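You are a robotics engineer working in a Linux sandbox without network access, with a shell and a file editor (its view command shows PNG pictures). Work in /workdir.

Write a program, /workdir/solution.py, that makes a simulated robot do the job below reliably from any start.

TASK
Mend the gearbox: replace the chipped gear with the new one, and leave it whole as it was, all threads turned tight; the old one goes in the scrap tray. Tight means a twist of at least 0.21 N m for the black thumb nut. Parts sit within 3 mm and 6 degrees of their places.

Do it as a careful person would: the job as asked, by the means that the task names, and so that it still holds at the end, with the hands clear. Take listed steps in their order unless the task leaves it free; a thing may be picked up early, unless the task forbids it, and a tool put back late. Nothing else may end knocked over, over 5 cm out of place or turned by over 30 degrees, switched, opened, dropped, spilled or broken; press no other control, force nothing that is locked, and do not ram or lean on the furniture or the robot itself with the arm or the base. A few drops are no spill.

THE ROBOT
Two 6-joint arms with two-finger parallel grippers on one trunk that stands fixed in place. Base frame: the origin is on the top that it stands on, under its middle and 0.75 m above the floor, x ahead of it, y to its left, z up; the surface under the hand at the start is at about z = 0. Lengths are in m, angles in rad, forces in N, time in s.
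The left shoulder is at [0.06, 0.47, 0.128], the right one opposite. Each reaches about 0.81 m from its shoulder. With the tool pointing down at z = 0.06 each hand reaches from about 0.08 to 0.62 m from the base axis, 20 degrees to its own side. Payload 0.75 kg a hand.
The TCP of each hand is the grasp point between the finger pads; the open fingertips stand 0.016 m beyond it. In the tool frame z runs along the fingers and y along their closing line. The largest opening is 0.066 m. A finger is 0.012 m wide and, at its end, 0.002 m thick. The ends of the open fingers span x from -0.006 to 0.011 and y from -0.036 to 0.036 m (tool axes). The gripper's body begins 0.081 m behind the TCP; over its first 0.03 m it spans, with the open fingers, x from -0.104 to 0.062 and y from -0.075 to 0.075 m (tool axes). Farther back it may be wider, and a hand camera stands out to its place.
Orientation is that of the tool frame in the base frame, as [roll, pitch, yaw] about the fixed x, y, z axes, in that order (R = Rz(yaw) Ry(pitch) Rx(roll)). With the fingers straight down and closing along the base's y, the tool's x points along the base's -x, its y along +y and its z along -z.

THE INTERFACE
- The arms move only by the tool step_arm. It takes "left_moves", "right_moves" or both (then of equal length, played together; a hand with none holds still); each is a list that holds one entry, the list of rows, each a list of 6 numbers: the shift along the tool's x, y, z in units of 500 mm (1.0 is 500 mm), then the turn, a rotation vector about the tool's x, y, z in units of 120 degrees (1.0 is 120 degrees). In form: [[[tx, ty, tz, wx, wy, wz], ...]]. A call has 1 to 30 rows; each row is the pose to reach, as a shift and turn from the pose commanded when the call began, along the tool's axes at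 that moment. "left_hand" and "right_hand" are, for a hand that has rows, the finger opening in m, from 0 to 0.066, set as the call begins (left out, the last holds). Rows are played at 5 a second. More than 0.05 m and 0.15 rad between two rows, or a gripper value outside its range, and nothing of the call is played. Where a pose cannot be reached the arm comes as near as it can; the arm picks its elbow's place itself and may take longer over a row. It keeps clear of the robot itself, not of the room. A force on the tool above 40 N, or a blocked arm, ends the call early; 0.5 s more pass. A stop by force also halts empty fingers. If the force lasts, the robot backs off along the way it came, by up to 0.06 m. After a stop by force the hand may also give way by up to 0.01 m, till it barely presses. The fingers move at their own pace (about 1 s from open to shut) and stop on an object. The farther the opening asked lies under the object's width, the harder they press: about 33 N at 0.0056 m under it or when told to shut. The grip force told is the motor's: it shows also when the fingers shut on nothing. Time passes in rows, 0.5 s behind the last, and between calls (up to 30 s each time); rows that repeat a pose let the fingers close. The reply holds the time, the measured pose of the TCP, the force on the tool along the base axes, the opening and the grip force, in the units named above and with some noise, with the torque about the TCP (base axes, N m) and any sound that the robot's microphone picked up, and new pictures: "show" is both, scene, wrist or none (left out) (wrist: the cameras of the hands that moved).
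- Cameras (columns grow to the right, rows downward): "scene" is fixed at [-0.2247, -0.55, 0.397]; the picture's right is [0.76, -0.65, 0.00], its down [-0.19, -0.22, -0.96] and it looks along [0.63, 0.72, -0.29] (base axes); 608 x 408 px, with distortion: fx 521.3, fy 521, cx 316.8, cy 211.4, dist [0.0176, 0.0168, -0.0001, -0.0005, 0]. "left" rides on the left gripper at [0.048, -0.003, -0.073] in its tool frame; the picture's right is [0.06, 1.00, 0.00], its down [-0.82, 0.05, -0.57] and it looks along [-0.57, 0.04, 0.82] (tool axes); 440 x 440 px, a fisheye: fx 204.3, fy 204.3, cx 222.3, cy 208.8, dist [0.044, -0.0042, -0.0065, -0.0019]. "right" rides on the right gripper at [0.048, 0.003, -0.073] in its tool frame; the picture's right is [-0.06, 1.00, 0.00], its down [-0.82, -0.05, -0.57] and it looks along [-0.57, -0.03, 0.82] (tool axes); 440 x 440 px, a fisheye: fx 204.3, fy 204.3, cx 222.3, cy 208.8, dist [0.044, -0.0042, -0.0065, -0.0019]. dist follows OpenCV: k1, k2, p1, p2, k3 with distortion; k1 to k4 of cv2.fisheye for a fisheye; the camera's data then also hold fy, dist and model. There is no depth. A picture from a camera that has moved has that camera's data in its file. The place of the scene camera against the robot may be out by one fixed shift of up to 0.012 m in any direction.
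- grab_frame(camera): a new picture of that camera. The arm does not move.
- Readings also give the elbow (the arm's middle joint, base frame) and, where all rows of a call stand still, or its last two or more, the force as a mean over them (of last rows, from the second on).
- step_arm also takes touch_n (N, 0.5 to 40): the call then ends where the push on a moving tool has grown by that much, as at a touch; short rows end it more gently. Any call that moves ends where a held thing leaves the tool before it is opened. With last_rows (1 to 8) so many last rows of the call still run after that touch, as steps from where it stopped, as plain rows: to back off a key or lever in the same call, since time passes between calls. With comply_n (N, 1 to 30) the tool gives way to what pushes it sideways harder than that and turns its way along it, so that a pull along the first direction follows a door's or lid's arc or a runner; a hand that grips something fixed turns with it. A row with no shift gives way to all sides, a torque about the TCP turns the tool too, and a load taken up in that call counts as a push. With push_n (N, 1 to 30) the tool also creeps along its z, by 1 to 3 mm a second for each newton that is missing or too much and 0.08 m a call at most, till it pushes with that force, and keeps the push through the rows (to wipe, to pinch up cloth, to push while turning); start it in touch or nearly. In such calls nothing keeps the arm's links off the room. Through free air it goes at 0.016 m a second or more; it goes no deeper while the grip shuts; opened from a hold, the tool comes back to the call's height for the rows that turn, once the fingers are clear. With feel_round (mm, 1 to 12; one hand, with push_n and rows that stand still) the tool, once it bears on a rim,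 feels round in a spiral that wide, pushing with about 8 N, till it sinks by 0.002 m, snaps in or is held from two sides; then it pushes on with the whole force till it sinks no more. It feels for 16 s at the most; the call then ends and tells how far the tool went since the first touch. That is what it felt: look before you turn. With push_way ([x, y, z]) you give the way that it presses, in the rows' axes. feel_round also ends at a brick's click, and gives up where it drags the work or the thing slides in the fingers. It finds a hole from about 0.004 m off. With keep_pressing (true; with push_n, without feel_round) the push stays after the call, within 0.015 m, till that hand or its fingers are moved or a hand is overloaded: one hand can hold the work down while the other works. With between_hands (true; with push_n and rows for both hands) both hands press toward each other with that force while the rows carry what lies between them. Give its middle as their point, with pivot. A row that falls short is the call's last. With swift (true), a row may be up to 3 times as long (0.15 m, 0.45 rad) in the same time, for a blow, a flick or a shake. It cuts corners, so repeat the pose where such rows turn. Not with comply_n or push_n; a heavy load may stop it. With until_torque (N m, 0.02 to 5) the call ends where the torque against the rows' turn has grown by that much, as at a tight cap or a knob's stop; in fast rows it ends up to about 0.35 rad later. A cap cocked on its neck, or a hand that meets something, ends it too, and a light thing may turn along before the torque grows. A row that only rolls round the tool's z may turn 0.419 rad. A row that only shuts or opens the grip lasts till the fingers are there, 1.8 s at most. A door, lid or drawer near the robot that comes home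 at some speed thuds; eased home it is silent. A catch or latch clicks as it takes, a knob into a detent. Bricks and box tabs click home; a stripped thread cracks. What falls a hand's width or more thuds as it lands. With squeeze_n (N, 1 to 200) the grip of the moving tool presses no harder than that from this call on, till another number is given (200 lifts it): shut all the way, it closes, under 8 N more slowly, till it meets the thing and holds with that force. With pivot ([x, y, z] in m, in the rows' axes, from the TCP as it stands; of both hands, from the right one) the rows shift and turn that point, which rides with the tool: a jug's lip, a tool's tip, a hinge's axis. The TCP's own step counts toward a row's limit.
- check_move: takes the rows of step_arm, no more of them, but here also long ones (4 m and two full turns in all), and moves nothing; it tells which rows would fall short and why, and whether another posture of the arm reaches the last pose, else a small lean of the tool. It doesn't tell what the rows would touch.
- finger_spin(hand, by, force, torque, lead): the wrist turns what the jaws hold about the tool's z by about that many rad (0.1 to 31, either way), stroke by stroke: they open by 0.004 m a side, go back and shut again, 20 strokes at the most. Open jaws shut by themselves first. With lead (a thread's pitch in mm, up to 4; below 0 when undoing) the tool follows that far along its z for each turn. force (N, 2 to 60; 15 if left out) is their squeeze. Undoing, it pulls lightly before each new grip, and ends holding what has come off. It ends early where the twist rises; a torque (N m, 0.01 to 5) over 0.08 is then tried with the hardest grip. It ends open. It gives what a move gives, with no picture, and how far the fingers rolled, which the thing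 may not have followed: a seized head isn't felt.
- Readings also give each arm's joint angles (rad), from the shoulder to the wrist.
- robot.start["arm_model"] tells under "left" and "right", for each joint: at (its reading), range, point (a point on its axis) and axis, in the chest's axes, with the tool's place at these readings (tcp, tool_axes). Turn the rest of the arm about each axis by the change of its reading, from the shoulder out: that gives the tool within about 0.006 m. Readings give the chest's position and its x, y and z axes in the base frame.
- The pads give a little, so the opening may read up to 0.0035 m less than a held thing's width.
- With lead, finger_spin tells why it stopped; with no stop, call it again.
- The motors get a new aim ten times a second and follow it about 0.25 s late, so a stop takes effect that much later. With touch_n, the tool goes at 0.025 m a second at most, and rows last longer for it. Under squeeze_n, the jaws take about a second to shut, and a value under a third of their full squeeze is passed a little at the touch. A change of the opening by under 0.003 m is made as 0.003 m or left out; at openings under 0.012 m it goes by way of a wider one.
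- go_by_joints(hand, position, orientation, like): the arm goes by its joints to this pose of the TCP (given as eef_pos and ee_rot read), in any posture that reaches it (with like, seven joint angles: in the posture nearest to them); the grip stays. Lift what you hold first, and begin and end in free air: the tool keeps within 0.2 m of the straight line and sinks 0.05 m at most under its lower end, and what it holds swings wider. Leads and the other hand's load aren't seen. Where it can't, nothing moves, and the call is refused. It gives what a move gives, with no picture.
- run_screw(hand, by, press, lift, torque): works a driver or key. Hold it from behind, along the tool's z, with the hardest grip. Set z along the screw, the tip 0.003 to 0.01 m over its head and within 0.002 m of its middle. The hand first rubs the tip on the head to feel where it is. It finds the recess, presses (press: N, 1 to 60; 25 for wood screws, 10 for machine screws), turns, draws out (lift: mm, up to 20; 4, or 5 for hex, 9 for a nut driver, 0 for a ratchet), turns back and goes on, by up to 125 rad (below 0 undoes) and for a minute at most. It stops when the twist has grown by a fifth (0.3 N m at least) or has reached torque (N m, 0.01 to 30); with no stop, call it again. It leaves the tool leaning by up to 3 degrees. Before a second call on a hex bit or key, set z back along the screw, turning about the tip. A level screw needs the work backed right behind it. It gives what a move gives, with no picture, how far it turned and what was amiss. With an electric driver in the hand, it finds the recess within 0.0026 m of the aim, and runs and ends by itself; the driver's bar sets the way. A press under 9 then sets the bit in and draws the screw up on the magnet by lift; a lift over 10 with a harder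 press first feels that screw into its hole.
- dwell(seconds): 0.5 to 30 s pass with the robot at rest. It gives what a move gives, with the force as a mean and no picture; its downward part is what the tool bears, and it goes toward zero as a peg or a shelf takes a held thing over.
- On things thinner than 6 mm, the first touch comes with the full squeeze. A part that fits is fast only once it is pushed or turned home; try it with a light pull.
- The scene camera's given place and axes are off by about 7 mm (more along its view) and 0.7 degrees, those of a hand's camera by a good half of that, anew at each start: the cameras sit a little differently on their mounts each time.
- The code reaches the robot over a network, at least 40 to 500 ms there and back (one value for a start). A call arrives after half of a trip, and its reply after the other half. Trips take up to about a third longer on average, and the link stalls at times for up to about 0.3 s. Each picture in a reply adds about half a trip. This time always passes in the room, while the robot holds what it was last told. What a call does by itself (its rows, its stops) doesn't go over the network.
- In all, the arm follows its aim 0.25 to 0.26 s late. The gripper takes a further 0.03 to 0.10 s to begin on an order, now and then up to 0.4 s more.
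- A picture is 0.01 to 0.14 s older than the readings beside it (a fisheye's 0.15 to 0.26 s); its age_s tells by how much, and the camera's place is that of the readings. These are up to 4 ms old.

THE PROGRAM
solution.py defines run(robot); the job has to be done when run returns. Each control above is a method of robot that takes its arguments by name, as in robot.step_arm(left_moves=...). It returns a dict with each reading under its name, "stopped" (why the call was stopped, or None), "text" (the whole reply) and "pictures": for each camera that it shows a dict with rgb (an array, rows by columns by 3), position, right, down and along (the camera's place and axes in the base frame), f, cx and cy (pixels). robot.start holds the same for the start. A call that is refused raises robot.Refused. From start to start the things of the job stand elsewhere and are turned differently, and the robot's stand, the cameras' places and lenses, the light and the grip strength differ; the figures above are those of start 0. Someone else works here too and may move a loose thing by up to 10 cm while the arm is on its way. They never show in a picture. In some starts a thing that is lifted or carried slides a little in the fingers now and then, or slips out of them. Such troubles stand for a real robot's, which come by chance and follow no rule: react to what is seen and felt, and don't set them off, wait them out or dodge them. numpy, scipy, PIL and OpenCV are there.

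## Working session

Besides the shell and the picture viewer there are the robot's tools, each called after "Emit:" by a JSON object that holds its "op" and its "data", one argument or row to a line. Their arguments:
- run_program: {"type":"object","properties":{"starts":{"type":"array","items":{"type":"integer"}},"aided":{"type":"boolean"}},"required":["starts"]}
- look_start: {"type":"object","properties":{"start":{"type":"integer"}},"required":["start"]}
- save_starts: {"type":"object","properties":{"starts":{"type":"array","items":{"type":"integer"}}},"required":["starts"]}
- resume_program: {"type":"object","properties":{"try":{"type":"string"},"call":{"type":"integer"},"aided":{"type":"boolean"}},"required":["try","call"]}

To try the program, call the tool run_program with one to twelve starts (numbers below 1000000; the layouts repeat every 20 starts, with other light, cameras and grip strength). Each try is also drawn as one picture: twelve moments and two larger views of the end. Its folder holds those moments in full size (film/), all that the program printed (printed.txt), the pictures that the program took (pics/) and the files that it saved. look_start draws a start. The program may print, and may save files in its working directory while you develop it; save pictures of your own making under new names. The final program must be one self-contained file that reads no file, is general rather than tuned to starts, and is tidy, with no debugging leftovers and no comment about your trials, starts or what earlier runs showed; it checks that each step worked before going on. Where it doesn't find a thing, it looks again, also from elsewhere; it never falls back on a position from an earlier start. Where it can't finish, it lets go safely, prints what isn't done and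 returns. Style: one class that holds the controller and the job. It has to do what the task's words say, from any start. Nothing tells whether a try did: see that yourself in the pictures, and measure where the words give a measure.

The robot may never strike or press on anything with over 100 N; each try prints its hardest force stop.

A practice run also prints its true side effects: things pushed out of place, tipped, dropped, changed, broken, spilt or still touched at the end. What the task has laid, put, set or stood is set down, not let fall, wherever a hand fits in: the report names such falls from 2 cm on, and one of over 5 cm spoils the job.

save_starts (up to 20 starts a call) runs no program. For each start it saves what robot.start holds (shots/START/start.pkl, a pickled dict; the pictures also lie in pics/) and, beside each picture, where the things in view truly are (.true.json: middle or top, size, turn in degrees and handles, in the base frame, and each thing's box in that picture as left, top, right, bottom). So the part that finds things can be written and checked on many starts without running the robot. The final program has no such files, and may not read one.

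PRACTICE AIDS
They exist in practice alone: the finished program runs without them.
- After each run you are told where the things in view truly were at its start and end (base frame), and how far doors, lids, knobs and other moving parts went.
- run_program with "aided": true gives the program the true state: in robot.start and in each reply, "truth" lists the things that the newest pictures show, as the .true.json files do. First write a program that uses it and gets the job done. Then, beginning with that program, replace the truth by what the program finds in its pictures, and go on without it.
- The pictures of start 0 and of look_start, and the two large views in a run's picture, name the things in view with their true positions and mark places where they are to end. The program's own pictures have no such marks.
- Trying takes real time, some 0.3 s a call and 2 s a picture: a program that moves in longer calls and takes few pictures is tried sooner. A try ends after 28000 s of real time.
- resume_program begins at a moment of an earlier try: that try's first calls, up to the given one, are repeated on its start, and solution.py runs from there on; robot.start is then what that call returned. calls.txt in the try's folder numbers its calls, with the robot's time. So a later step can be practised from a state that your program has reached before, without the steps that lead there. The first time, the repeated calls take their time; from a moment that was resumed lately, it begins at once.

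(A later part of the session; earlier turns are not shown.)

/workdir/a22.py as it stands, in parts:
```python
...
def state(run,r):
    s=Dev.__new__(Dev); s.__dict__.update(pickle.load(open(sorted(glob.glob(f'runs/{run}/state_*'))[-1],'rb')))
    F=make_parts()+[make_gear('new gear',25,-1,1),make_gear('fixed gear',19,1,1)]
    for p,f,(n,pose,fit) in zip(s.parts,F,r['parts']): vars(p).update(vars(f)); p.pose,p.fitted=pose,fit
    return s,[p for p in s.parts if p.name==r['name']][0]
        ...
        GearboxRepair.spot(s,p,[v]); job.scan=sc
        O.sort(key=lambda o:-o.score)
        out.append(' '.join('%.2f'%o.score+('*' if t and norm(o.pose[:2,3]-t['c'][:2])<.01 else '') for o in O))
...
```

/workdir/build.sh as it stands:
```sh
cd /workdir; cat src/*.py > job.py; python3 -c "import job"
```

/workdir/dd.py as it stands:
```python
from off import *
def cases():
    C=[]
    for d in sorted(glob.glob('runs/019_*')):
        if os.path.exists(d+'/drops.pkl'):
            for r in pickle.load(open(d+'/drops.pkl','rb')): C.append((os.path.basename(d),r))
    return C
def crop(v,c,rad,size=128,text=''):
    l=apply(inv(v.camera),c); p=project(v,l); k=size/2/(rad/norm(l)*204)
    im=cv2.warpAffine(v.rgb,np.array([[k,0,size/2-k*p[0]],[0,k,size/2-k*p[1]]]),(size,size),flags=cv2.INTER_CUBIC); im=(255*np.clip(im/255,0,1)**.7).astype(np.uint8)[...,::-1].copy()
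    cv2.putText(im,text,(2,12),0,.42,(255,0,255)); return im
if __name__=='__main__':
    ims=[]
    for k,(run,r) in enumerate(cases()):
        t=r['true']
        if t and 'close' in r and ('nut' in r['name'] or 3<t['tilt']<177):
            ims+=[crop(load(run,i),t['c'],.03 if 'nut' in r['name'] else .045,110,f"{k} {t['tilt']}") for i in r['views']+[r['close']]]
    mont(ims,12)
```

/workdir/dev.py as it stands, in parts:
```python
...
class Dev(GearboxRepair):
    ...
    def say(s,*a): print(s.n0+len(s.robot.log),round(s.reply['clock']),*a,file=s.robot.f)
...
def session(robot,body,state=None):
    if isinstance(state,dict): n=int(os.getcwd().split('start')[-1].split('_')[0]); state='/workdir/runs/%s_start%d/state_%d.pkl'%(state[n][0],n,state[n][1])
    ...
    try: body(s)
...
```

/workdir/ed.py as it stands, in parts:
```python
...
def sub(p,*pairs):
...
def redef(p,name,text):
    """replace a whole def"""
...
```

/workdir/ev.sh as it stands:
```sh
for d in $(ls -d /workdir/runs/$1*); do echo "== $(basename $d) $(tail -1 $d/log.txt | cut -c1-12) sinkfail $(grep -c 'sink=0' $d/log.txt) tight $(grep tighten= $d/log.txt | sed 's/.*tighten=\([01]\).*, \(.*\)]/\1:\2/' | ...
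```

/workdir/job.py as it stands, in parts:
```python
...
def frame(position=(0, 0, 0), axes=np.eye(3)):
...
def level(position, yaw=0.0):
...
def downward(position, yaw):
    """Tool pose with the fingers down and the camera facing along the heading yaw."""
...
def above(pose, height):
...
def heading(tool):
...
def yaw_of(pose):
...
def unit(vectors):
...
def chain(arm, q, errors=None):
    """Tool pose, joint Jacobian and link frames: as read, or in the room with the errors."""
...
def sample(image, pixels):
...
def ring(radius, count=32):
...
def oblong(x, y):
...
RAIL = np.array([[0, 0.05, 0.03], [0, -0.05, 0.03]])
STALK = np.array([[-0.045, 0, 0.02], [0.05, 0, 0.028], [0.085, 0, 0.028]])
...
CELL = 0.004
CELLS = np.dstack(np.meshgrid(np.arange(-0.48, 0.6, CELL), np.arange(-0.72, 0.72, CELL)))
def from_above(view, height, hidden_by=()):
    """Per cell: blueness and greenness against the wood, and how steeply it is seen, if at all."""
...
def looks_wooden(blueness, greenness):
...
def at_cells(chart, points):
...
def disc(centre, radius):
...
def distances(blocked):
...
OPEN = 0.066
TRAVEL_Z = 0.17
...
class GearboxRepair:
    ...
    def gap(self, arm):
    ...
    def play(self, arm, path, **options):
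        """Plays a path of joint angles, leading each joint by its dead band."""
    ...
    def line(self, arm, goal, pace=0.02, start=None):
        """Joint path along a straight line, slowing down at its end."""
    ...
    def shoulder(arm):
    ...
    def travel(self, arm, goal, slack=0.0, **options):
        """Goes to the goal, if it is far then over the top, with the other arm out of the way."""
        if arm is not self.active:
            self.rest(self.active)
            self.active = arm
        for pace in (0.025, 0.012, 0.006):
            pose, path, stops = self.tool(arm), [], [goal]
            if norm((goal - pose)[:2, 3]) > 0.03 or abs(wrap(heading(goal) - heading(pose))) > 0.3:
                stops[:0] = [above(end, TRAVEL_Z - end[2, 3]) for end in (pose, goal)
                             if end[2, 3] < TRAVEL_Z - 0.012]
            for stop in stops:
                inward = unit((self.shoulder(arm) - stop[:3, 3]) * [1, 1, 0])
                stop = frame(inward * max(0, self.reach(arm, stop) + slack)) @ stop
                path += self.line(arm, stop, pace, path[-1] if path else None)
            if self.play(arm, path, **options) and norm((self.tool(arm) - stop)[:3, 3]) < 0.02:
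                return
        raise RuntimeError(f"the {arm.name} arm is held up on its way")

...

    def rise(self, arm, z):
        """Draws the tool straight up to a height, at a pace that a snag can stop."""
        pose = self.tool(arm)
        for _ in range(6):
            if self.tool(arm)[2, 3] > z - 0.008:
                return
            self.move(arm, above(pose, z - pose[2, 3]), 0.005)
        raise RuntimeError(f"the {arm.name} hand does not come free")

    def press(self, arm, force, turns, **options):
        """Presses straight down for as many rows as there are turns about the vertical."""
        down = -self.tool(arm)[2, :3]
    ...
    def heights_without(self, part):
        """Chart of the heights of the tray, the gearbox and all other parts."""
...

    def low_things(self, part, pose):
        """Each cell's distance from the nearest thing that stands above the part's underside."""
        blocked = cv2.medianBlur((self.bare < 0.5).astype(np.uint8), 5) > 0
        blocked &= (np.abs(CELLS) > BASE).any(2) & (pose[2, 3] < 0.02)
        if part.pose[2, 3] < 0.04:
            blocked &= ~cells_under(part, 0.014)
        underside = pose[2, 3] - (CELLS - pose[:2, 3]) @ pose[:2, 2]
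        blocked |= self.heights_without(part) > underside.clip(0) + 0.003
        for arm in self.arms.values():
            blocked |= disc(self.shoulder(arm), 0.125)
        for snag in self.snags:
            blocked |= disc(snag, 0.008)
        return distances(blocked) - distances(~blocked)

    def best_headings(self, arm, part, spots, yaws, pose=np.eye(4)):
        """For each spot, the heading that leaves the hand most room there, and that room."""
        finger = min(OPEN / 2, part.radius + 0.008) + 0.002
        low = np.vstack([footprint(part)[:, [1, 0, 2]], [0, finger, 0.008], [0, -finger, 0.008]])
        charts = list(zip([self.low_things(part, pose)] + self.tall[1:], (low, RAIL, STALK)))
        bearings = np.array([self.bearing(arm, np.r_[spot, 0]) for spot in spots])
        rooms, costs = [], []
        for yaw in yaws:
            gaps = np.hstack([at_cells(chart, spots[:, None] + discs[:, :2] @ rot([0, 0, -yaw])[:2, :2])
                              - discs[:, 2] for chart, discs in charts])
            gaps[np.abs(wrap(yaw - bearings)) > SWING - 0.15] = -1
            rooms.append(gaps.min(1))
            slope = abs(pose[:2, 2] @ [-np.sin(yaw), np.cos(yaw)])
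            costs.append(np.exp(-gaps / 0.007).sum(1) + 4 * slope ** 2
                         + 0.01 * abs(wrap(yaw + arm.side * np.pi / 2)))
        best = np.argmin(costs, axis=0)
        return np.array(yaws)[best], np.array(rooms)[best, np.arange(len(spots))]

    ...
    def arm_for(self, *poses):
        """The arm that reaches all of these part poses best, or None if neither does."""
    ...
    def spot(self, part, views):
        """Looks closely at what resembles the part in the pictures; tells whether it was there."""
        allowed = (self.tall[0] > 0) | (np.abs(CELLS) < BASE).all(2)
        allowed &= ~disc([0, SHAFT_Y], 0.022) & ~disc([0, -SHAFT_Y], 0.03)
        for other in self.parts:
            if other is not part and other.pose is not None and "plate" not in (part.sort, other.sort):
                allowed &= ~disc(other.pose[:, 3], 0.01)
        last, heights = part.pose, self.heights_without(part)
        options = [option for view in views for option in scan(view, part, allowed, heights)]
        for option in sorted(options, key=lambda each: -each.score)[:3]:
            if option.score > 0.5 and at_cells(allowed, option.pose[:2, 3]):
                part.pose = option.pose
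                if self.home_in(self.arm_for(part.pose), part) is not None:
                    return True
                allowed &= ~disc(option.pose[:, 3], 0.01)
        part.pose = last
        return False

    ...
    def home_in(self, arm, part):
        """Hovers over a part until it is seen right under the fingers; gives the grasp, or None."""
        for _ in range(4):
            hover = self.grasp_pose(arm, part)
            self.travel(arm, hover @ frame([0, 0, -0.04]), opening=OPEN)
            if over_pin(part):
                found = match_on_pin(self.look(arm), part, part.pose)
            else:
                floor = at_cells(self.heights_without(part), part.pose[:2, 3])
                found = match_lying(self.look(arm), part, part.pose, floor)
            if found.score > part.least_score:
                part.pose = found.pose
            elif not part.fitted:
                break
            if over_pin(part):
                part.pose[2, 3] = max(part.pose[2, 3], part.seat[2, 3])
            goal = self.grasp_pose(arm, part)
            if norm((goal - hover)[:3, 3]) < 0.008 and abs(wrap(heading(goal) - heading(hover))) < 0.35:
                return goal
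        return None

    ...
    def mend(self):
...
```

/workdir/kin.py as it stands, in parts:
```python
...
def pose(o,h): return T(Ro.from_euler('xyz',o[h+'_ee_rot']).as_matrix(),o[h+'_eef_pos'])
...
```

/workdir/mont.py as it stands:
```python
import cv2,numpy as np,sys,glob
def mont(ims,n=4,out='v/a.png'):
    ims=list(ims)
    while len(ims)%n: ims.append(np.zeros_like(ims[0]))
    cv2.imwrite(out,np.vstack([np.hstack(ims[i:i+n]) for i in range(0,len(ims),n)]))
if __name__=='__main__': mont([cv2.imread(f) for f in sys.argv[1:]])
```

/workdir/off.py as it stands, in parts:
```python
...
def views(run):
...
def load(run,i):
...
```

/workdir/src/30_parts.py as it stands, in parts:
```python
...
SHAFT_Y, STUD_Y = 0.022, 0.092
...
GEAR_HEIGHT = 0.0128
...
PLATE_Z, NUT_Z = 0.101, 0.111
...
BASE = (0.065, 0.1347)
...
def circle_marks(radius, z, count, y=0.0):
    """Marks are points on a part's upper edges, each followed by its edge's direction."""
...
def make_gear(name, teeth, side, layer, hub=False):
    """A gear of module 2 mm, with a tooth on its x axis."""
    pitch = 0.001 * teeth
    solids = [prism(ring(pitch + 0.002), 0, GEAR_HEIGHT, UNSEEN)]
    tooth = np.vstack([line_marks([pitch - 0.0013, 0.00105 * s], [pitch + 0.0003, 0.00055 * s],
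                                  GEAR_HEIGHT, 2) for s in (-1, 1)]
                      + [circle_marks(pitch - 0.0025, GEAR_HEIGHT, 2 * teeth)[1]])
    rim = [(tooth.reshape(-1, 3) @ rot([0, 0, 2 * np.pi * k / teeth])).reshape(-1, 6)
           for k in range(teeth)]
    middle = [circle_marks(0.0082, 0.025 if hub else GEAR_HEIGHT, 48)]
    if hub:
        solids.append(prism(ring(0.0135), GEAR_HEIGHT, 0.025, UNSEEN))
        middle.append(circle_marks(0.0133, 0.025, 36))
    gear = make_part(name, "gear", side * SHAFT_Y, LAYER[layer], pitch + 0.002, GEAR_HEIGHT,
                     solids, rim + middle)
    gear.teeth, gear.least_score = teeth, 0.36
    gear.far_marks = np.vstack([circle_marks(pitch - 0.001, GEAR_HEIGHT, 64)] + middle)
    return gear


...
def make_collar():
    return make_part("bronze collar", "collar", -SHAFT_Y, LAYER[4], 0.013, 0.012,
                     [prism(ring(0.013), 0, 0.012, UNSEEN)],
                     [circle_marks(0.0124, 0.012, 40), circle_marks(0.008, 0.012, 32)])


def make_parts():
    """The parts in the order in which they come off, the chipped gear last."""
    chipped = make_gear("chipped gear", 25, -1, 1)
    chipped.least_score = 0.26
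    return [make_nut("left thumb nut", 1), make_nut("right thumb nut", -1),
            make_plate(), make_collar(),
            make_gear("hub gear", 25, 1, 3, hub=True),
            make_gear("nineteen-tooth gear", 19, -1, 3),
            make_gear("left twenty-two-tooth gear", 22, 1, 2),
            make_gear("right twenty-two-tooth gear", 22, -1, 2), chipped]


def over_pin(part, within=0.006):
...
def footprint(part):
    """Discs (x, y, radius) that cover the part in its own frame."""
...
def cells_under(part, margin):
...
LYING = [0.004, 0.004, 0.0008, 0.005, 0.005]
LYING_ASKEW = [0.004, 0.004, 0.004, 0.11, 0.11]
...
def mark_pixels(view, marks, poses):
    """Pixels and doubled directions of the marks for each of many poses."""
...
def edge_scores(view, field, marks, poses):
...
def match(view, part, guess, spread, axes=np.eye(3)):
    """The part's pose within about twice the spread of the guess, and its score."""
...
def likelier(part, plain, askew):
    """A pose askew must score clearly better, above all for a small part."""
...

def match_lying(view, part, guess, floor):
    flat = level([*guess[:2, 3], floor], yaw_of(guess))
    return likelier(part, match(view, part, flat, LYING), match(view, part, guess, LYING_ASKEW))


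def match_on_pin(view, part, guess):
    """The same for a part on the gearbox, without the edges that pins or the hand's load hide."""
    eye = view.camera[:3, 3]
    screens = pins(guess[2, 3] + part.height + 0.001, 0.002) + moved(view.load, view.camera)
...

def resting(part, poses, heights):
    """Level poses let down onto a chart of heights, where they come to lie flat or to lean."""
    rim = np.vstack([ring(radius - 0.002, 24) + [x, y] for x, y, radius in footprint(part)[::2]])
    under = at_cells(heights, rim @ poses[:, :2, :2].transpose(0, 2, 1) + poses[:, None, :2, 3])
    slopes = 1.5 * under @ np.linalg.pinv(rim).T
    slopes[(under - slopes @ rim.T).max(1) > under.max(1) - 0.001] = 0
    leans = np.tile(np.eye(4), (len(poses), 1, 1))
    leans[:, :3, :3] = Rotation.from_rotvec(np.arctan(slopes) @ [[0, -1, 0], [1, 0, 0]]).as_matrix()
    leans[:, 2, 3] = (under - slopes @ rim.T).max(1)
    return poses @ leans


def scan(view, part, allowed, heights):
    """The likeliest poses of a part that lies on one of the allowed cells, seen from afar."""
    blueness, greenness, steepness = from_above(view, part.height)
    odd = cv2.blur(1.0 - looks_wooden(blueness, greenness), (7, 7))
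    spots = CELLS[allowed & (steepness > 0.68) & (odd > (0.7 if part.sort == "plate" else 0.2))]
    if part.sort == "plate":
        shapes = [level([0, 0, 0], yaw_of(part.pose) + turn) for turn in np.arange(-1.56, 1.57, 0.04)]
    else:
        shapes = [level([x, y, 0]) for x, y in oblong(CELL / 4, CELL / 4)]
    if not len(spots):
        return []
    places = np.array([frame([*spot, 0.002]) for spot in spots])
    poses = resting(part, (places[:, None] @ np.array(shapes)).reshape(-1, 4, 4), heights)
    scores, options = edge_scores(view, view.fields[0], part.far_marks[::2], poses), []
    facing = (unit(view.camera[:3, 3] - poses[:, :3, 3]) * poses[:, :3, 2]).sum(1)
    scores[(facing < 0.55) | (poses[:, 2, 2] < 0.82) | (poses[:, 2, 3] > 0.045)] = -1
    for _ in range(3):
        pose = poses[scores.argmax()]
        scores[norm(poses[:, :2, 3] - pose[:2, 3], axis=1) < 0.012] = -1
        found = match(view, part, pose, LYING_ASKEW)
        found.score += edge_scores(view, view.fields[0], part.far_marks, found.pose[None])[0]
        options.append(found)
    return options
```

View /workdir/v/a.png

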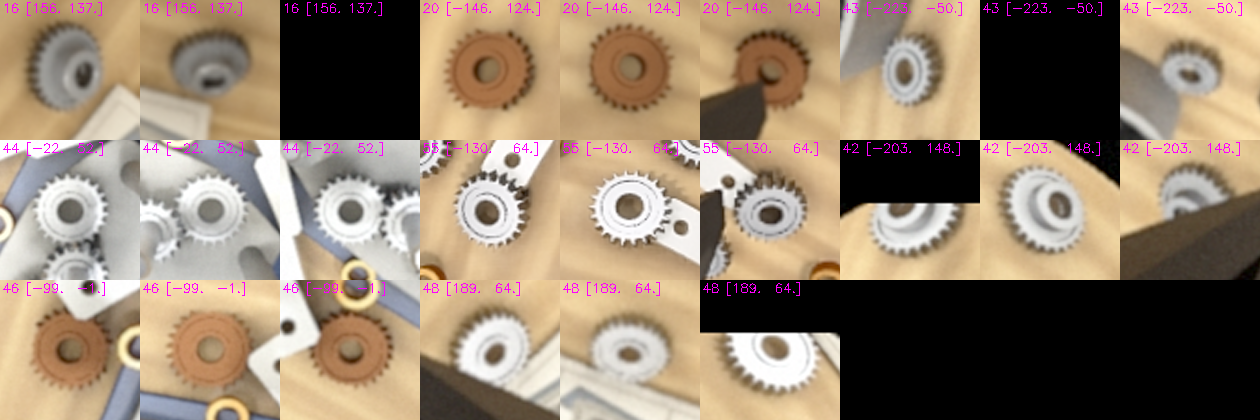

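```bash
cd /workdir && cat > a23.py <<'E'
from a22 import *
def field(v,s0,s1,eps):
    logs=np.log(cv2.GaussianBlur(v.rgb,(0,0),s0)+12); logs+=1.5*(logs-logs.mean(2,keepdims=True))
    dx,dy=(cv2.Scharr(logs,-1,1-k,k)/32 for k in (0,1)); e=(dx*dx+dy*dy).sum(2); sc=v.open/(e+cv2.GaussianBlur(e,(0,0),2*s0)+eps)
    return cv2.GaussianBlur(np.dstack([(dy*dy-dx*dx).sum(2),(-2*dx*dy).sum(2)])*1.5*sc[...,None],(0,0),s1)
D=[]
for k,(run,r) in enumerate(cases()):
    t=r['true']
    if not t or t['c'][2]<0 or 'gear' not in r['name']: continue
    s,p=state(run,r); H=s.heights_without(p); n=p.teeth*1e-3; h=GEAR_HEIGHT; hub='hub' in p.name
    allowed=(s.tall[0]>0)|(np.abs(CELLS)<BASE).all(2); allowed&=~disc([0,SHAFT_Y],.022)&~disc([0,-SHAFT_Y],.03)
    for o in s.parts:
        if o is not p and o.pose is not None and o.sort!='plate': allowed&=~disc(o.pose[:,3],.012)
    def radial(m): return np.c_[m[:,:3],m[:,4],-m[:,3],m[:,5]]
    M=[circle_marks(.0082,.025 if hub else h,16),circle_marks(.0133 if hub else .0115,.025 if hub else h,16),circle_marks(n-.0057,h,24),circle_marks(n-.003,h,24),circle_marks(n,h,24),circle_marks(n+.0015,h,24),circle_marks(n+.001,.003,24)]
    for i in r['views']:
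        v=load(run,i); st=from_above(v,h)[2]; spots=CELLS[allowed&(st>.68)]
        P=(np.array([frame([*x,0]) for x in spots])[:,None]@np.array([level([x,y,0]) for x,y in oblong(.001,.001)])).reshape(-1,4,4)
        R=resting(p,P,H); P[:,2,3]=at_cells(H,P[:,:2,3]); P=np.vstack([P,R[R[:,2,3]>P[:,2,3]+.002]])
        f=(unit(v.camera[:3,3]-P[:,:3,3])*P[:,:3,2]).sum(1); P=P[(f>.55)&(P[:,2,2]>.82)&(P[:,2,3]<.045)]
        c=P[:,:3,3]+P[:,:3,2]*(.0125 if hub else h/2); d=norm(c[:,:2]-t['c'][:2],axis=1)
        F=[v.fields[0],cv2.GaussianBlur(v.fields[1],(0,0),.8),field(v,1.8,.8,.002)]; X=[]
        for m in M:
            px,di=mark_pixels(v,m,P)
            for f in F: X.append(np.concatenate([(sample(f,a)*b).sum(2).mean(1) for a,b in zip(np.array_split(px,8),np.array_split(di,8))]))
        D.append((k,i,np.array(X).T.astype(np.float16),d.astype(np.float16),c.astype(np.float32)))
pickle.dump(D,open('far.pkl','wb'))
E
time python a23.py; cat > a24.py <<'E'
import pickle,numpy as np
from scipy.optimize import minimize
from scipy.special import logsumexp
np.set_printoptions(precision=2,suppress=True,linewidth=200)
D=[(k,X.astype(np.float32),d,c) for k,i,X,d,c in pickle.load(open('far.pkl','rb')) if d.min()<.003]
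def rank(w):
    R=[]
    for k,X,d,c in D:
        s=X@w; t=s[d<.008].max(); s=s[d>.014]; c=c[d>.014]; m=t-s.max(); n=0
        while s.max()>t and n<20: s[np.linalg.norm(c[:,:2]-c[s.argmax(),:2],axis=1)<.012]=-9; n+=1
        R.append((n,m/t))
    R=np.array(R); print(R[:,0].astype(int),np.median(R[:,1]).round(2))
print([k for k,*_ in D])
w=np.zeros((7,3)); w[0,0]=48; w[4,0]=44; w[3,0]=20; rank(w.ravel())
def fit(mask):
    m=np.flatnonzero(mask.ravel()); E=[(X[::1,m],d) for k,X,d,c in D]
    def f(w):
        L=.01*w@w; g=.02*w
        for X,d in E:
            s=X@w.astype(np.float32)
            for sel,sg in((d<.008,-1),(slice(None),1)):
                l=logsumexp(s[sel]); L+=sg*l; g=g+sg*np.exp(s[sel]-l)@X[sel]
        return L,g
    w=np.zeros(21); w[m]=minimize(f,np.ones(len(m)),jac=True,method='L-BFGS-B',options=dict(maxiter=40)).x; print(w.reshape(7,3).T[mask.any(0)]); rank(w)
for j in range(3): m=np.zeros((7,3),bool); m[:,j]=1; fit(m)
fit(np.ones((7,3),bool))
E
python a24.py
```

```text
[16, 16, 18, 18, 18, 19, 19, 19, 20, 20, 20, 21, 21, 23, 23, 23, 42, 43, 44, 44, 44, 45, 45, 45, 46, 46, 46, 47, 47, 47, 48, 48, 53, 53, 53, 54, 54, 54, 55, 55, 55]
[0 0 2 1 1 1 3 1 0 0 0 0 0 0 0 0 0 2 0 0 0 0 0 0 0 0 0 0 0 0 0 0 0 0 0 0 0 0 1 1 0] 0.17
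[[21.53 -0.58 -3.32 16.5   3.26 -2.2   3.82]]
[0 0 2 1 0 1 2 0 0 0 0 0 0 0 0 0 1 4 0 0 0 0 0 0 0 0 0 0 0 0 1 0 0 0 0 0 0 0 0 0 0] 0.18
[[17.53 -1.17 -4.75 18.73 -2.84  0.38  4.2 ]]
[ 0  0  0  0  0  0  0  0  0  0  0  0  0  0  0  0  0 10  0  0  0  0  0  0  0  0  0  0  0  0  0  0  0  0  0  0  0  0  0  0  0] 0.25
[[ 8.46  0.68 -6.74 14.26  2.04 -4.42  8.67]]
[0 0 0 1 0 0 1 0 0 0 0 0 0 0 0 0 0 2 0 0 0 0 0 0 0 0 0 0 0 0 1 0 0 0 0 0 0 0 0 0 0] 0.31
[[ 2.79  2.83  0.2   1.71 -2.47 -2.45  3.14]
 [ 7.18 -0.76 -0.03  5.54 -5.73 -2.07 -0.13]
 [ 3.63 -0.75 -5.3   8.56  3.83  2.2   5.35]]
[0 0 0 0 0 0 0 0 0 0 0 0 0 0 0 0 0 3 0 0 0 0 0 0 0 0 0 0 0 0 1 0 0 0 0 0 0 0 0 0 0] 0.32
real	0m42.571s
user	0m47.195s
sys	0m1.139s
```

```bash
cd /workdir && python - <<'E'
from ed import *
sub('30',('circle_marks(pitch - 0.001, GEAR_HEIGHT, 64)','circle_marks(pitch - 0.0028, GEAR_HEIGHT, 56)'))
redef('30','resting','''
def resting(part, poses, heights):
    """Level poses let down onto a chart of heights: lying flat and, at a step, also leaning."""
    rim = np.vstack([ring(radius - 0.002, 24) + [x, y] for x, y, radius in footprint(part)[::4]])
    under = at_cells(heights, rim @ poses[:, :2, :2].transpose(0, 2, 1) + poses[:, None, :2, 3])
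    slopes = 1.5 * under @ np.linalg.pinv(rim).T
    flat, leaning = poses.copy(), poses.copy()
    flat[:, 2, 3] += at_cells(heights, poses[:, :2, 3])
    leaning[:, 2, 3] += (under - slopes @ rim.T).max(1)
    turns = Rotation.from_rotvec(np.arctan(slopes) @ [[0, -1, 0], [1, 0, 0]])
    leaning[:, :3, :3] = poses[:, :3, :3] @ turns.as_matrix()
    poses = np.vstack([flat, leaning[np.abs(turns.magnitude() - 0.32) < 0.29]])
    return poses[poses[:, 2, 3] < 0.045]
''')
redef('30','scan','''
def scan(view, part, allowed, heights):
    """The likeliest poses of a part that lies on one of the allowed cells, seen from afar."""
    blueness, greenness, steepness = from_above(view, part.height)
    allowed, shapes = allowed & (steepness > 0.68), [level([x, y, 0]) for x, y in oblong(1, 1) * CELL / 4]
    if part.sort == "plate":
        allowed &= cv2.blur(1.0 * looks_wooden(blueness, greenness), (7, 7)) < 0.3
        shapes = [level([0, 0, 0], yaw_of(part.pose) + turn) for turn in np.arange(-1.56, 1.57, 0.04)]
    if not allowed.any():
        return []
    places = np.array([frame([*spot, 0.001]) for spot in CELLS[allowed]])
    poses = resting(part, (places[:, None] @ np.array(shapes)).reshape(-1, 4, 4), heights)
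    poses = poses[(unit(view.camera[:3, 3] - poses[:, :3, 3]) * poses[:, :3, 2]).sum(1) > 0.55]
    field, options = sum(view.fields) / 2, []
    if len(poses):
        poses = poses[np.argsort(-edge_scores(view, field, part.far_marks[::2], poses))]
    while len(poses) and len(options) < 3:
        found = match(view, part, poses[0], LYING_ASKEW)
        found.score += edge_scores(view, field, part.far_marks, found.pose[None])[0]
        options.append(found)
        poses = poses[norm((poses - poses[0])[:, :2, 3], axis=1) > 0.012]
    return options
''')
sub('65',('allowed &= ~disc(other.pose[:, 3], 0.01)\n        last','allowed &= ~disc(other.pose[:, 3], 0.012)\n        last'))
E
./build.sh; sed -i 's/O.sort(key=lambda o:-o.score)/O=sorted([o for o in O if all(q is p or q.sort=="plate" or norm((q.pose-o.pose)[:2,3])>.012 for q in s.parts)],key=lambda o:-o.score)/' a22.py; python a22.py | grep -v None
```

```text
0 ft thumb nut (8, 180) 1.39* 0.68 0.56 | 1.29* 1.07 1.01 | 1.09* 0.55 0.53 2s
9 ft thumb nut (18, 180) 1.31* 0.98 0.98 | 1.23* 1.10 1.10 | 1.23* 0.72 0.57 2s
10 ht thumb nut (8, 180) 1.36* 1.13 0.58 | 1.46* 1.13 0.96 | 1.15* 0.62 2s
11 end plate (106, 0) 0.54 0.48 0.35 | 0.55 0.53 0.39 | 0.47 0.47 0.45 11s
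12 ft thumb nut (8, 0) 0.92 0.89 0.70 | 1.19* 1.01 1.00 | 1.28* 0.61 0.57 2s
13 ht thumb nut (8, 0) 1.45* 0.95 0.64 | 1.51* 0.68 0.61 | 1.41* 0.85 0.74 2s
14 end plate (11, 174) 1.49* 1.34* 0.54 | 1.35* 0.62 0.53 | 1.39* 1.12 0.50 12s
15 ronze collar (6, 0) 1.45* 1.08 0.82 | 1.56* 1.13 1.08 | 1.43* 1.18 0.88 2s
16 hub gear (13, 0) 0.64* 0.62 0.54 | 0.56* 0.55 | 0.59 0.52 4s
18 o-tooth gear (25, 5) 0.69* 0.58 0.48 | 0.74* 0.44 0.42 | 0.70* 0.44 0.44 3s
19 o-tooth gear (23, 5) 0.80* 0.64 0.49 | 0.74* 0.42 | 0.70* 0.47 3s
20 chipped gear (7, 180) 0.80* 0.30 | 0.60* 0.50 0.48 | 0.50* 0.42 4s
21 hub gear (13, 0) 0.71* 0.62 0.57 | 0.55* 0.50 0.47 | 0.63 0.47 4s
22 ht thumb nut (8, 180) 1.45* 0.90 0.63 | 1.36* 0.69 0.66 | 1.06* 0.93 0.77 2s
23 new gear (7, 0) 0.76* 0.53 | 0.80* 0.76 0.41 | 0.83* 0.63 3s
25 ht thumb nut (8, 180) 1.13* 0.86 0.65 | 1.13* 0.60 0.59 | 1.02* 0.95 0.59 2s
29 ft thumb nut (8, 180) 1.50* 0.70 0.58 | 1.38* 0.66 0.51 | 1.53* 1.05 1.02 2s
30 ht thumb nut (14, 90) 0.94 0.82 0.69 | 1.10 0.64 0.60 | 1.09 1.07 1.06 2s
38 ft thumb nut (12, 158) 0.93* 0.83 0.60 | 1.07* 1.01 0.92 | 1.00* 0.56 0.56 2s
39 ht thumb nut (14, 90) 0.70 0.62 0.55 | 0.62 0.62 0.59 | 1.05 0.58 0.43 2s
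40 end plate (21, 180) 1.54* 0.61 0.52 | 1.46* 1.25* 0.48 | 1.49* 1.35* 0.93* 10s
41 ronze collar (16, 0) 1.37* 1.03 0.97 | 1.49* 1.03 0.93 | 1.47* 0.91 0.82 2s
42 hub gear (13, 0) 0.57 0.56 0.36 | 0.66* 0.59 0.43 | 0.57 0.47 0.46 4s
43 n-tooth gear (7, 180) 0.65 0.57* 0.55 | 0.58 0.54 0.50 | 0.45 0.44 3s
44 o-tooth gear (39, 0) 1.07* 0.65 0.47 | 1.04* 0.53 0.42 | 0.95* 0.51 0.33 3s
45 o-tooth gear (7, 180) 0.92* 0.49 | 0.95* 0.54 | 0.81* 0.56 0.48 3s
46 chipped gear (7, 0) 0.74* 0.61* | 0.74* 0.45 | 0.70* 0.62 3s
47 hub gear (13, 0) 0.69* 0.63* 0.61 | 0.78* 0.51 0.48 | 0.73* 0.62 0.50 4s
48 new gear (7, 180) 0.61 0.59* 0.49 | 0.53* 0.49 0.48 | 0.65 0.55 3s
49 ft thumb nut (8, 0) 1.35* 0.56 0.55 | 1.06 0.96 0.94 | 1.27* 0.62 0.58 2s
50 ht thumb nut (14, 90) 0.69 0.65 0.62 | 0.79 0.65 | 0.62 0.62 0.59 2s
52 ronze collar (6, 180) 1.45* 0.86 0.78 | 1.61* 0.76 0.73 | 1.35* 0.88 0.81 2s
53 hub gear (13, 0) 0.84* 0.68 0.48 | 1.05* 0.50 0.43 | 0.80* 0.80* 0.64 4s
54 n-tooth gear (13, 22) 0.87* 0.68 | 0.95* 0.34 | 0.74* 3s
55 o-tooth gear (12, 165) 1.02* 0.77 | 1.13* 0.82 0.59 | 0.81* 0.60 3s
```

```bash
cd /workdir && cat > a25.py <<'E'
from off import *
import collections
F={p.name:p for p in make_parts()+[make_gear('new gear',25,-1,1)]}
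def groups(v,p,pose):
    n=5*p.teeth or (48 if p.sort=='nut' else 40)
    return [edge_scores(v,v.fields[1],m,pose[None])[0] for m in (p.marks[:n],p.marks[n:])]
T=collections.defaultdict(list)
for run in [os.path.basename(d) for d in sorted(glob.glob('runs/017*'))]:
    V=views(run); done=set()
    for i,d in enumerate(V):
        if d['held'] or d['gap']<.06: continue
        tool=d['camera']@inv(d['mount'])
        if tool[2,3]>.08 or i+1>=len(V): continue
        for n,pose,fit in d['parts']:
            if pose is not None and n in F and norm((pose-tool)[:2,3])<.012 and pose[2,3]<.012 and n not in done:
                done.add(n); v=load(run,i); p=F[n]
                if p.sort!='plate':
                    f=match_lying(v,p,pose,0); T[n[-14:],'true'].append([f.score]+groups(v,p,f.pose))
                if p.sort in('plate','collar'):
                  for q,y in (('bronze collar',.022),('nineteen-tooth gear',.022),('chipped gear',.022),('hub gear',.022)):
                    if q==n: continue
                    q=F[q]; g=pose@frame([0,y*(p.sort=='plate'),-.002]); f=match_lying(v,q,g,0); T[q.name[-14:],'on '+p.sort].append([f.score]+groups(v,q,f.pose))
for k in sorted(T): a=np.array(T[k]); print(k,len(a),(a.min(0)*100).round(),(a.max(0)*100).round())
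E
python a25.py
```

```text
('bronze collar', 'on plate') 10 [32. -6. 79.] [43. 10. 89.]
('bronze collar', 'true') 10 [73. 72. 70.] [87. 83. 93.]
('chipped gear', 'on collar') 10 [19. -4. 79.] [28.  5. 93.]
('chipped gear', 'on plate') 10 [17. -7. 65.] [22.  0. 92.]
('chipped gear', 'true') 10 [49. 37. 76.] [57. 46. 89.]
('een-tooth gear', 'on collar') 10 [24. -7. 77.] [33.  5. 94.]
('een-tooth gear', 'on plate') 10 [29. -0. 87.] [33.  4. 95.]
('een-tooth gear', 'true') 10 [53. 49. 60.] [77. 74. 85.]
('hub gear', 'on collar') 10 [28. -1. 67.] [37.  8. 83.]
('hub gear', 'on plate') 10 [16. -0. 40.] [22.  2. 51.]
('hub gear', 'true') 10 [52. 49. 49.] [71. 73. 70.]
('ight thumb nut', 'true') 10 [80. 77. 77.] [89. 86. 96.]
('left thumb nut', 'true') 10 [79. 78. 76.] [89. 87. 95.]
('new gear', 'true') 9 [51. 44. 67.] [78. 75. 88.]
('two-tooth gear', 'true') 20 [54. 50. 60.] [77. 74. 87.]
```

```bash
cd /workdir && python - <<'E'
from ed import *
redef('30','match_lying','''
def match_lying(view, part, guess, floor):
    """The same for a part that lies loose; its rim has to show, since the bores look alike."""
    flat = level([*guess[:2, 3], floor], yaw_of(guess))
    found = likelier(part, match(view, part, flat, LYING), match(view, part, guess, LYING_ASKEW))
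    rim = edge_scores(view, view.fields[1], part.marks[:len(part.marks) // 2], found.pose[None])
    return Record(pose=found.pose, score=min(found.score, 2.2 * rim[0]))
''')
redef('60','low_things','''
    def low_things(self, part, pose, heights):
        """Each cell's distance from the nearest thing that stands above the part's underside."""
        blocked = cv2.medianBlur((self.bare < 0.5).astype(np.uint8), 5) > 0
        blocked &= (np.abs(CELLS) > BASE).any(2) & (pose[2, 3] < 0.02)
        if part.pose[2, 3] < 0.04:
            blocked &= ~cells_under(part, 0.014)
        blocked |= heights > 0.003 + (pose[2, 3] - (CELLS - pose[:2, 3]) @ pose[:2, 2]).clip(0)
        for arm in self.arms.values():
            blocked |= disc(self.shoulder(arm), 0.125)
        for snag in self.snags:
            blocked |= disc(snag, 0.008)
        return distances(blocked) - distances(~blocked)
''')
sub('60',('''        low = np.vstack([footprint(part)[:, [1, 0, 2]], [0, finger, 0.008], [0, -finger, 0.008]])
        charts = list(zip([self.low_things(part, pose)] + self.tall[1:], (low, RAIL, STALK)))
''','''        tips = np.vstack([footprint(part)[:, [1, 0, 2]], [0, finger, 0.008], [0, -finger, 0.008]])
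        knuckles = np.array([[0, side * (finger + 0.018), 0.02] for side in (-1, 1)])
        heights = self.heights_without(part)
        charts = [(self.low_things(part, pose, heights), tips),
                  (distances(heights > min(pose[2, 3] + 0.035, PLATE_Z)), knuckles)]
        if pose[2, 3] < 0.025:
            charts += zip(self.tall[1:], (RAIL, STALK))
'''))
sub('70',('''            self.travel(arm, hover @ frame([0, 0, -0.04]), opening=OPEN)
''','''            by_the_pins = (np.abs(hover[:2, 3]) < BASE).all() and not over_pin(part)
            self.travel(arm, above(hover, 0.146 - hover[2, 3]) if by_the_pins
                        else hover @ frame([0, 0, -0.04]), opening=OPEN)
'''))
sub('65',('''                if self.home_in(self.arm_for(part.pose), part) is not None:
                    return True
''','''                grasp = self.home_in(self.arm_for(part.pose), part)
                if grasp is not None and at_cells(allowed, part.pose[:2, 3]):
                    return True
'''))
sub('50',('''        """Goes to the goal, if it is far then over the top, with the other arm out of the way."""
''','''        """Goes to the goal, if it is far then over the top, with the other arm out of the way.

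        With slack, it stays that far within its reach, and as near as it gets is near enough.
        """
'''),('''            if self.play(arm, path, **options) and norm((self.tool(arm) - stop)[:3, 3]) < 0.02:
''','''            if self.play(arm, path, **options) and (slack or norm((self.tool(arm) - stop)[:3, 3]) < 0.02):
'''))
E
./build.sh; ./ev.sh 019 200 | grep -v "thud" | head -50
```

```text
== 019_start401 155 294 ===  sinkfail 0 tight 
 File "/workdir/dev.py", line 82, in session
 File "/workdir/drops.py", line 34, in collect
 File "/workdir/job.py", line 923, in look_from
 File "/workdir/job.py", line 854, in travel
 raise RuntimeError(f"the {arm.name} arm is held up on its way")
RuntimeError: the left arm is held up on its way
== 019_start402 383 814 ===  sinkfail 0 tight 
381 807 XXX lower_onto: the new gear is not where it was tip [-167. 131.7 42.4] lean [-0.1 0. ] yaw -29.6 gap 66.0 0.2 F [-0.6, 0.1, 4.7] [0.29, 0.02, -0.02]
== 019_start403 321 636 ===  sinkfail 0 tight 
 !! 234 step_arm stopped in row 7 (left hand): the force on the tool passed its limit at 41 N 
 !! 236 step_arm stopped in row 7 (left hand): the force on the tool passed its limit at 44 N 
 !! 238 step_arm stopped in row 7 (left hand): the force on the tool passed its limit at 43 N 
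238 492 XXX lower_onto: the fingers do not get down round the bronze collar tip [-0.3 -25.6 111.5] lean [0.8 -1.4] yaw -90.0 gap 42.2 0.1 F [1.6, -3.7, 2.7] [0.11, 0.06, 0.06]
 !! 250 step_arm stopped in row 4 (left hand): the force on the tool passed its limit at 40 N 
 !! 253 step_arm stopped in row 4 (left hand): the arm was blocked
 !! 260 step_arm stopped in row 6 (left hand): the force on the tool passed its limit at 45 N 
 !! 281 step_arm stopped in row 6 (left hand): the force on the tool passed its limit at 48 N 
 !! 282 step_arm stopped in row 10 (left hand): the force on the tool passed its limit at 45 N 
 !! 283 step_arm stopped in row 10 (left hand): the force on the tool passed its limit at 44 N 
 !! 284 step_arm stopped in row 11 (left hand): the force on the tool passed its limit at 41 N 
284 572 XXX lower_onto: the fingers do not get down round the right twenty-two-tooth gear tip [3.8 -26.1 119.2] lean [3.2 -3.2] yaw -80.2 gap 65.7 0.1 F [1.9, -5.8, 3.0] [0.21, 0.01, -0.02]
 !! 288 step_arm stopped in row 4 (left hand): the force on the tool passed its limit at 50 N 
289 579 XXX lower_onto: the left arm is held up on its way tip [3.7 -23.3 119.6] lean [2.2 -1.6] yaw -88.7 gap 65.4 0.0 F [-4.2, 7.2, 27.1] [0.24, -0.62, 0.36]
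296 589 XXX lower_onto: the hub gear is not where it was tip [0.5 19.7 123.4] lean [0.3 -0.3] yaw -90.0 gap 66.0 0.1 F [1.0, -0.6, 3.8] [0.16, 0.21, 0.02]
 !! 303 step_arm stopped in row 6 (left hand): the force on the tool passed its limit at 41 N 
 !! 305 step_arm stopped in row 7 (left hand): the force on the tool passed its limit at 41 N 
312 614 XXX lower_onto: the fingers do not get down round the bronze collar tip [4.1 -22. 88.3] lean [-3.7 -2. ] yaw -89.6 gap 43.1 8.2 F [16.6, 3.1, 13.2] [0.11, -0.8, -0.14]
319 629 XXX lower_onto: the new gear is not where it was tip [100.6 47.7 41.7] lean [-0.1 -0.1] yaw 29.5 gap 66.0 0.0 F [1.0, -0.4, 3.6] [0.11, 0.25, 0.0]
== 019_start404 492 1055 === sinkfail 0 tight 
461 989 XXX lower_onto: the fingers do not get down round the bronze collar tip [-148.2 -4.2 10.9] lean [-0.1 -0.9] yaw 174.9 gap 40.8 0.1 F [-7.1, 4.0, 37.8] [-0.27, -0.18, -0.14]
== 019_start405 297 648 ===  sinkfail 0 tight 
 File "/workdir/drops.py", line 21, in collect
 File "/workdir/drops.py", line 11, in drop
 File "/workdir/job.py", line 854, in travel
 raise RuntimeError(f"the {arm.name} arm is held up on its way")
RuntimeError: the left arm is held up on its way
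 File "/workdir/dev.py", line 82, in session
 File "/workdir/drops.py", line 23, in collect
 File "/workdir/job.py", line 877, in rise
 raise RuntimeError(f"the {arm.name} hand does not come free")
RuntimeError: the left hand does not come free
== 019_start407 403 826 ===  sinkfail 0 tight 
== 019_start409 466 914 ===  sinkfail 0 tight 
== 019_start412 376 736 ===  sinkfail 0 tight 
 File "/workdir/dev.py", line 82, in session
 File "/workdir/drops.py", line 34, in collect
 File "/workdir/job.py", line 923, in look_from
 File "/workdir/job.py", line 854, in travel
 raise RuntimeError(f"the {arm.name} arm is held up on its way")
```

```bash
cd /workdir; grep -n "by_the_pins\|knuckles\|2.2 \* rim\|near enough" job.py; python calls.py 019_start405 286 297; python - <<'E'
import pickle
L=pickle.load(open('/workdir/runs/019_start405/log.pkl','rb'))
for n,k,r in L[-9:-5]: print(n,r['stopped'],r['left_eef_pos'],r['left_ee_rot'],r['left_joint angles'],[l for l in r['text'].split('\n') if not l.startswith(('left_','right_','chest','clock'))])
E
```

```text
664:    return Record(pose=found.pose, score=min(found.score, 2.2 * rim[0]))
856:        With slack, it stays that far within its reach, and as near as it gets is near enough.
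1045:        knuckles = np.array([[0, side * (finger + 0.018), 0.02] for side in (-1, 1)])
1048:                  (distances(heights > min(pose[2, 3] + 0.035, PLATE_Z)), knuckles)]
1194:            by_the_pins = (np.abs(hover[:2, 3]) < BASE).all() and not over_pin(part)
1195:            self.travel(arm, above(hover, 0.146 - hover[2, 3]) if by_the_pins
288 5 [14.3 12. 54. 7.9 485.5 13.3] -> [13.6 -14.7 114. ] dq F [-8.7, 16.6, 0.1] -1.04 40.6
289 7 [4.4 -5.6 17.3 49. 77.5 -5.8] -> [ 6.3 -0. 103.5] dq [-6 -11 85 6 26 20] F [-13.7, 25.2, 0.9] -0.78 40.3
290 9 [ 1.2 -0.3 -18.8 -27.8 -54.1 7. ] -> [12.1 -6.5 92.7] dq [-3 40 -48 0 -15 -12] F [-6.8, 19.4, -14.4] -1.02 39.6
291 1 [0. 0. 0. 0. 0. 0.] {'left_hand': 0.066} -> [13.2 -5.6 87.9] dq [-3 6 6 2 -5 0] F [-4.6, 8.5, -3.8] -0.05 65.5
292 12 [25. 4.3 -37.2 -27.3 -47.5 -7. ] -> [8.9 -6. 94.6] dq [ 7 -15 6 2 9 5] F [-2.3, 7.1, -11.5] -0.73 65.5
293 10 [14.5 9.1 -13.7 -10.9 -12.2 0.9] -> [14.5 1.9 112.5] dq [-13 -40 16 -16 11 -32] F [7.8, -13.0, -4.9] -0.47 65.5
294 7 [-0.1 3.4 -0.4 1.2 -7.7 -11. ] -> [19.2 1.2 119.2] dq [-7 -7 -17 0 -5 2] F [-7.7, 15.0, -12.5] -0.76 65.5
295 6 [-8.3 -1.5 21.4 25.7 46.4 13.7] -> [15.6 5.1 104.9] dq [0 17 29 5 6 2] F [-1.6, 5.4, -5.4] -0.5 65.5
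296 9 [ 6.9 -0.3 -23.7 -32.5 -52.1 -5.2] -> [21.2 -2. 116.3] dq [-2 -4 -50 1 -11 -5] F [-9.0, 17.2, -13.6] -0.91 65.5
297 6 [-3. -1.2 20.5 29.3 60.2 6.6] -> [13.7 8. 102.6] dq [2 4 64 -1 19 5] F [1.9, -4.7, -1.0] -0.34 65.5
step_arm None [0.345, 0.0571, 0.1175] [-3.126, -0.447, 1.628] [1.04, 0.993, 0.0, 0.393, -0.222, 2.155, -0.557] ["left joints allow a turn about the tool's z of: [2.443, -3.491]"]
step_arm None [0.3506, 0.051, 0.1066] [-3.133, -0.426, 1.619] [1.037, 1.035, 0.0, 0.339, -0.222, 2.143, -0.569] ["left joints allow a turn about the tool's z of: [2.443, -3.491]"]
step_arm None [0.3516, 0.0515, 0.1018] [-3.127, -0.431, 1.618] [1.033, 1.038, 0.0, 0.351, -0.22, 2.135, -0.569] ["left joints allow a turn about the tool's z of: [0.0, 0.0]"]
step_arm None [0.3472, 0.0513, 0.1085] [-3.127, -0.431, 1.618] [1.04, 1.025, 0.0, 0.354, -0.218, 2.145, -0.564] ['left hand out of reach, approached as far as the arm can: row 2 (row 2: joint 5 at its end (1 is at the shoulder); short by 0.022 m and 0.035 rad)', "left joints allow a turn about the tool's z of: [2.443, -3.491]"]
```

```bash
cd /workdir && python - <<'E'
from ed import *
redef('50','rise','''
    def rise(self, arm, z):
        """Draws the tool straight up to a height, at a pace that a snag can stop."""
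        goal = above(self.tool(arm), z - self.tool(arm)[2, 3])
        for _ in range(6):
            path = self.line(arm, goal, 0.005)
            if self.tool(arm)[2, 3] > chain(arm, path[-1], arm.errors)[0][2, 3] - 0.008:
                return
            self.play(arm, path)
        raise RuntimeError(f"the {arm.name} hand does not come free")
''')
sub('50',('''                stops[:0] = [above(end, TRAVEL_Z - end[2, 3]) for end in (pose, goal)
''','''                stops[:0] = [downward([*end[:2, 3], TRAVEL_Z], heading(end)) for end in (pose, goal)
'''))
E
./build.sh; cat > faults.py <<'E'
"""dev only: lets go of parts in mid-carry to exercise the recovery"""
from dev import *
def inject(s,rate=.3,sorts=('gear','collar','plate')):
    rng=np.random.default_rng(s.start_no); play=s.play; done=set()
    def f(arm,path,**o):
        p=arm.held
        if p and p.sort in sorts and len(path)>8 and (s.k,) not in done:
            P=np.array([chain(arm,q,arm.errors)[0][:3,3] for q in path]); high=np.flatnonzero(P[:-3,2]>.1)
            if norm(P[-1,:2]-P[0,:2])>.05 and len(high):
                done.add((s.k,))
                if rng.random()<rate:
                    k=rng.choice(high); play(arm,path[:k+1]); s.say('XXX RELEASE',p.name,P[k]*1e3)
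                    play(arm,path[k+1:k+3],opening=max(s.gap(arm),2*p.radius)+.006); return play(arm,path[k+3:])
        return play(arm,path,**o)
    s.play=f; carry=s.carry_out; s.k=0
    def c(step,part): s.k+=1; return carry(step,part)
    s.carry_out=c; s.mend()
E
cat > solution.py <<'E'
import sys; sys.path.insert(0,'/workdir')
from faults import *
job.RETRIES=3
def run(robot): session(robot,inject)
E
```

```text
(no output)
```

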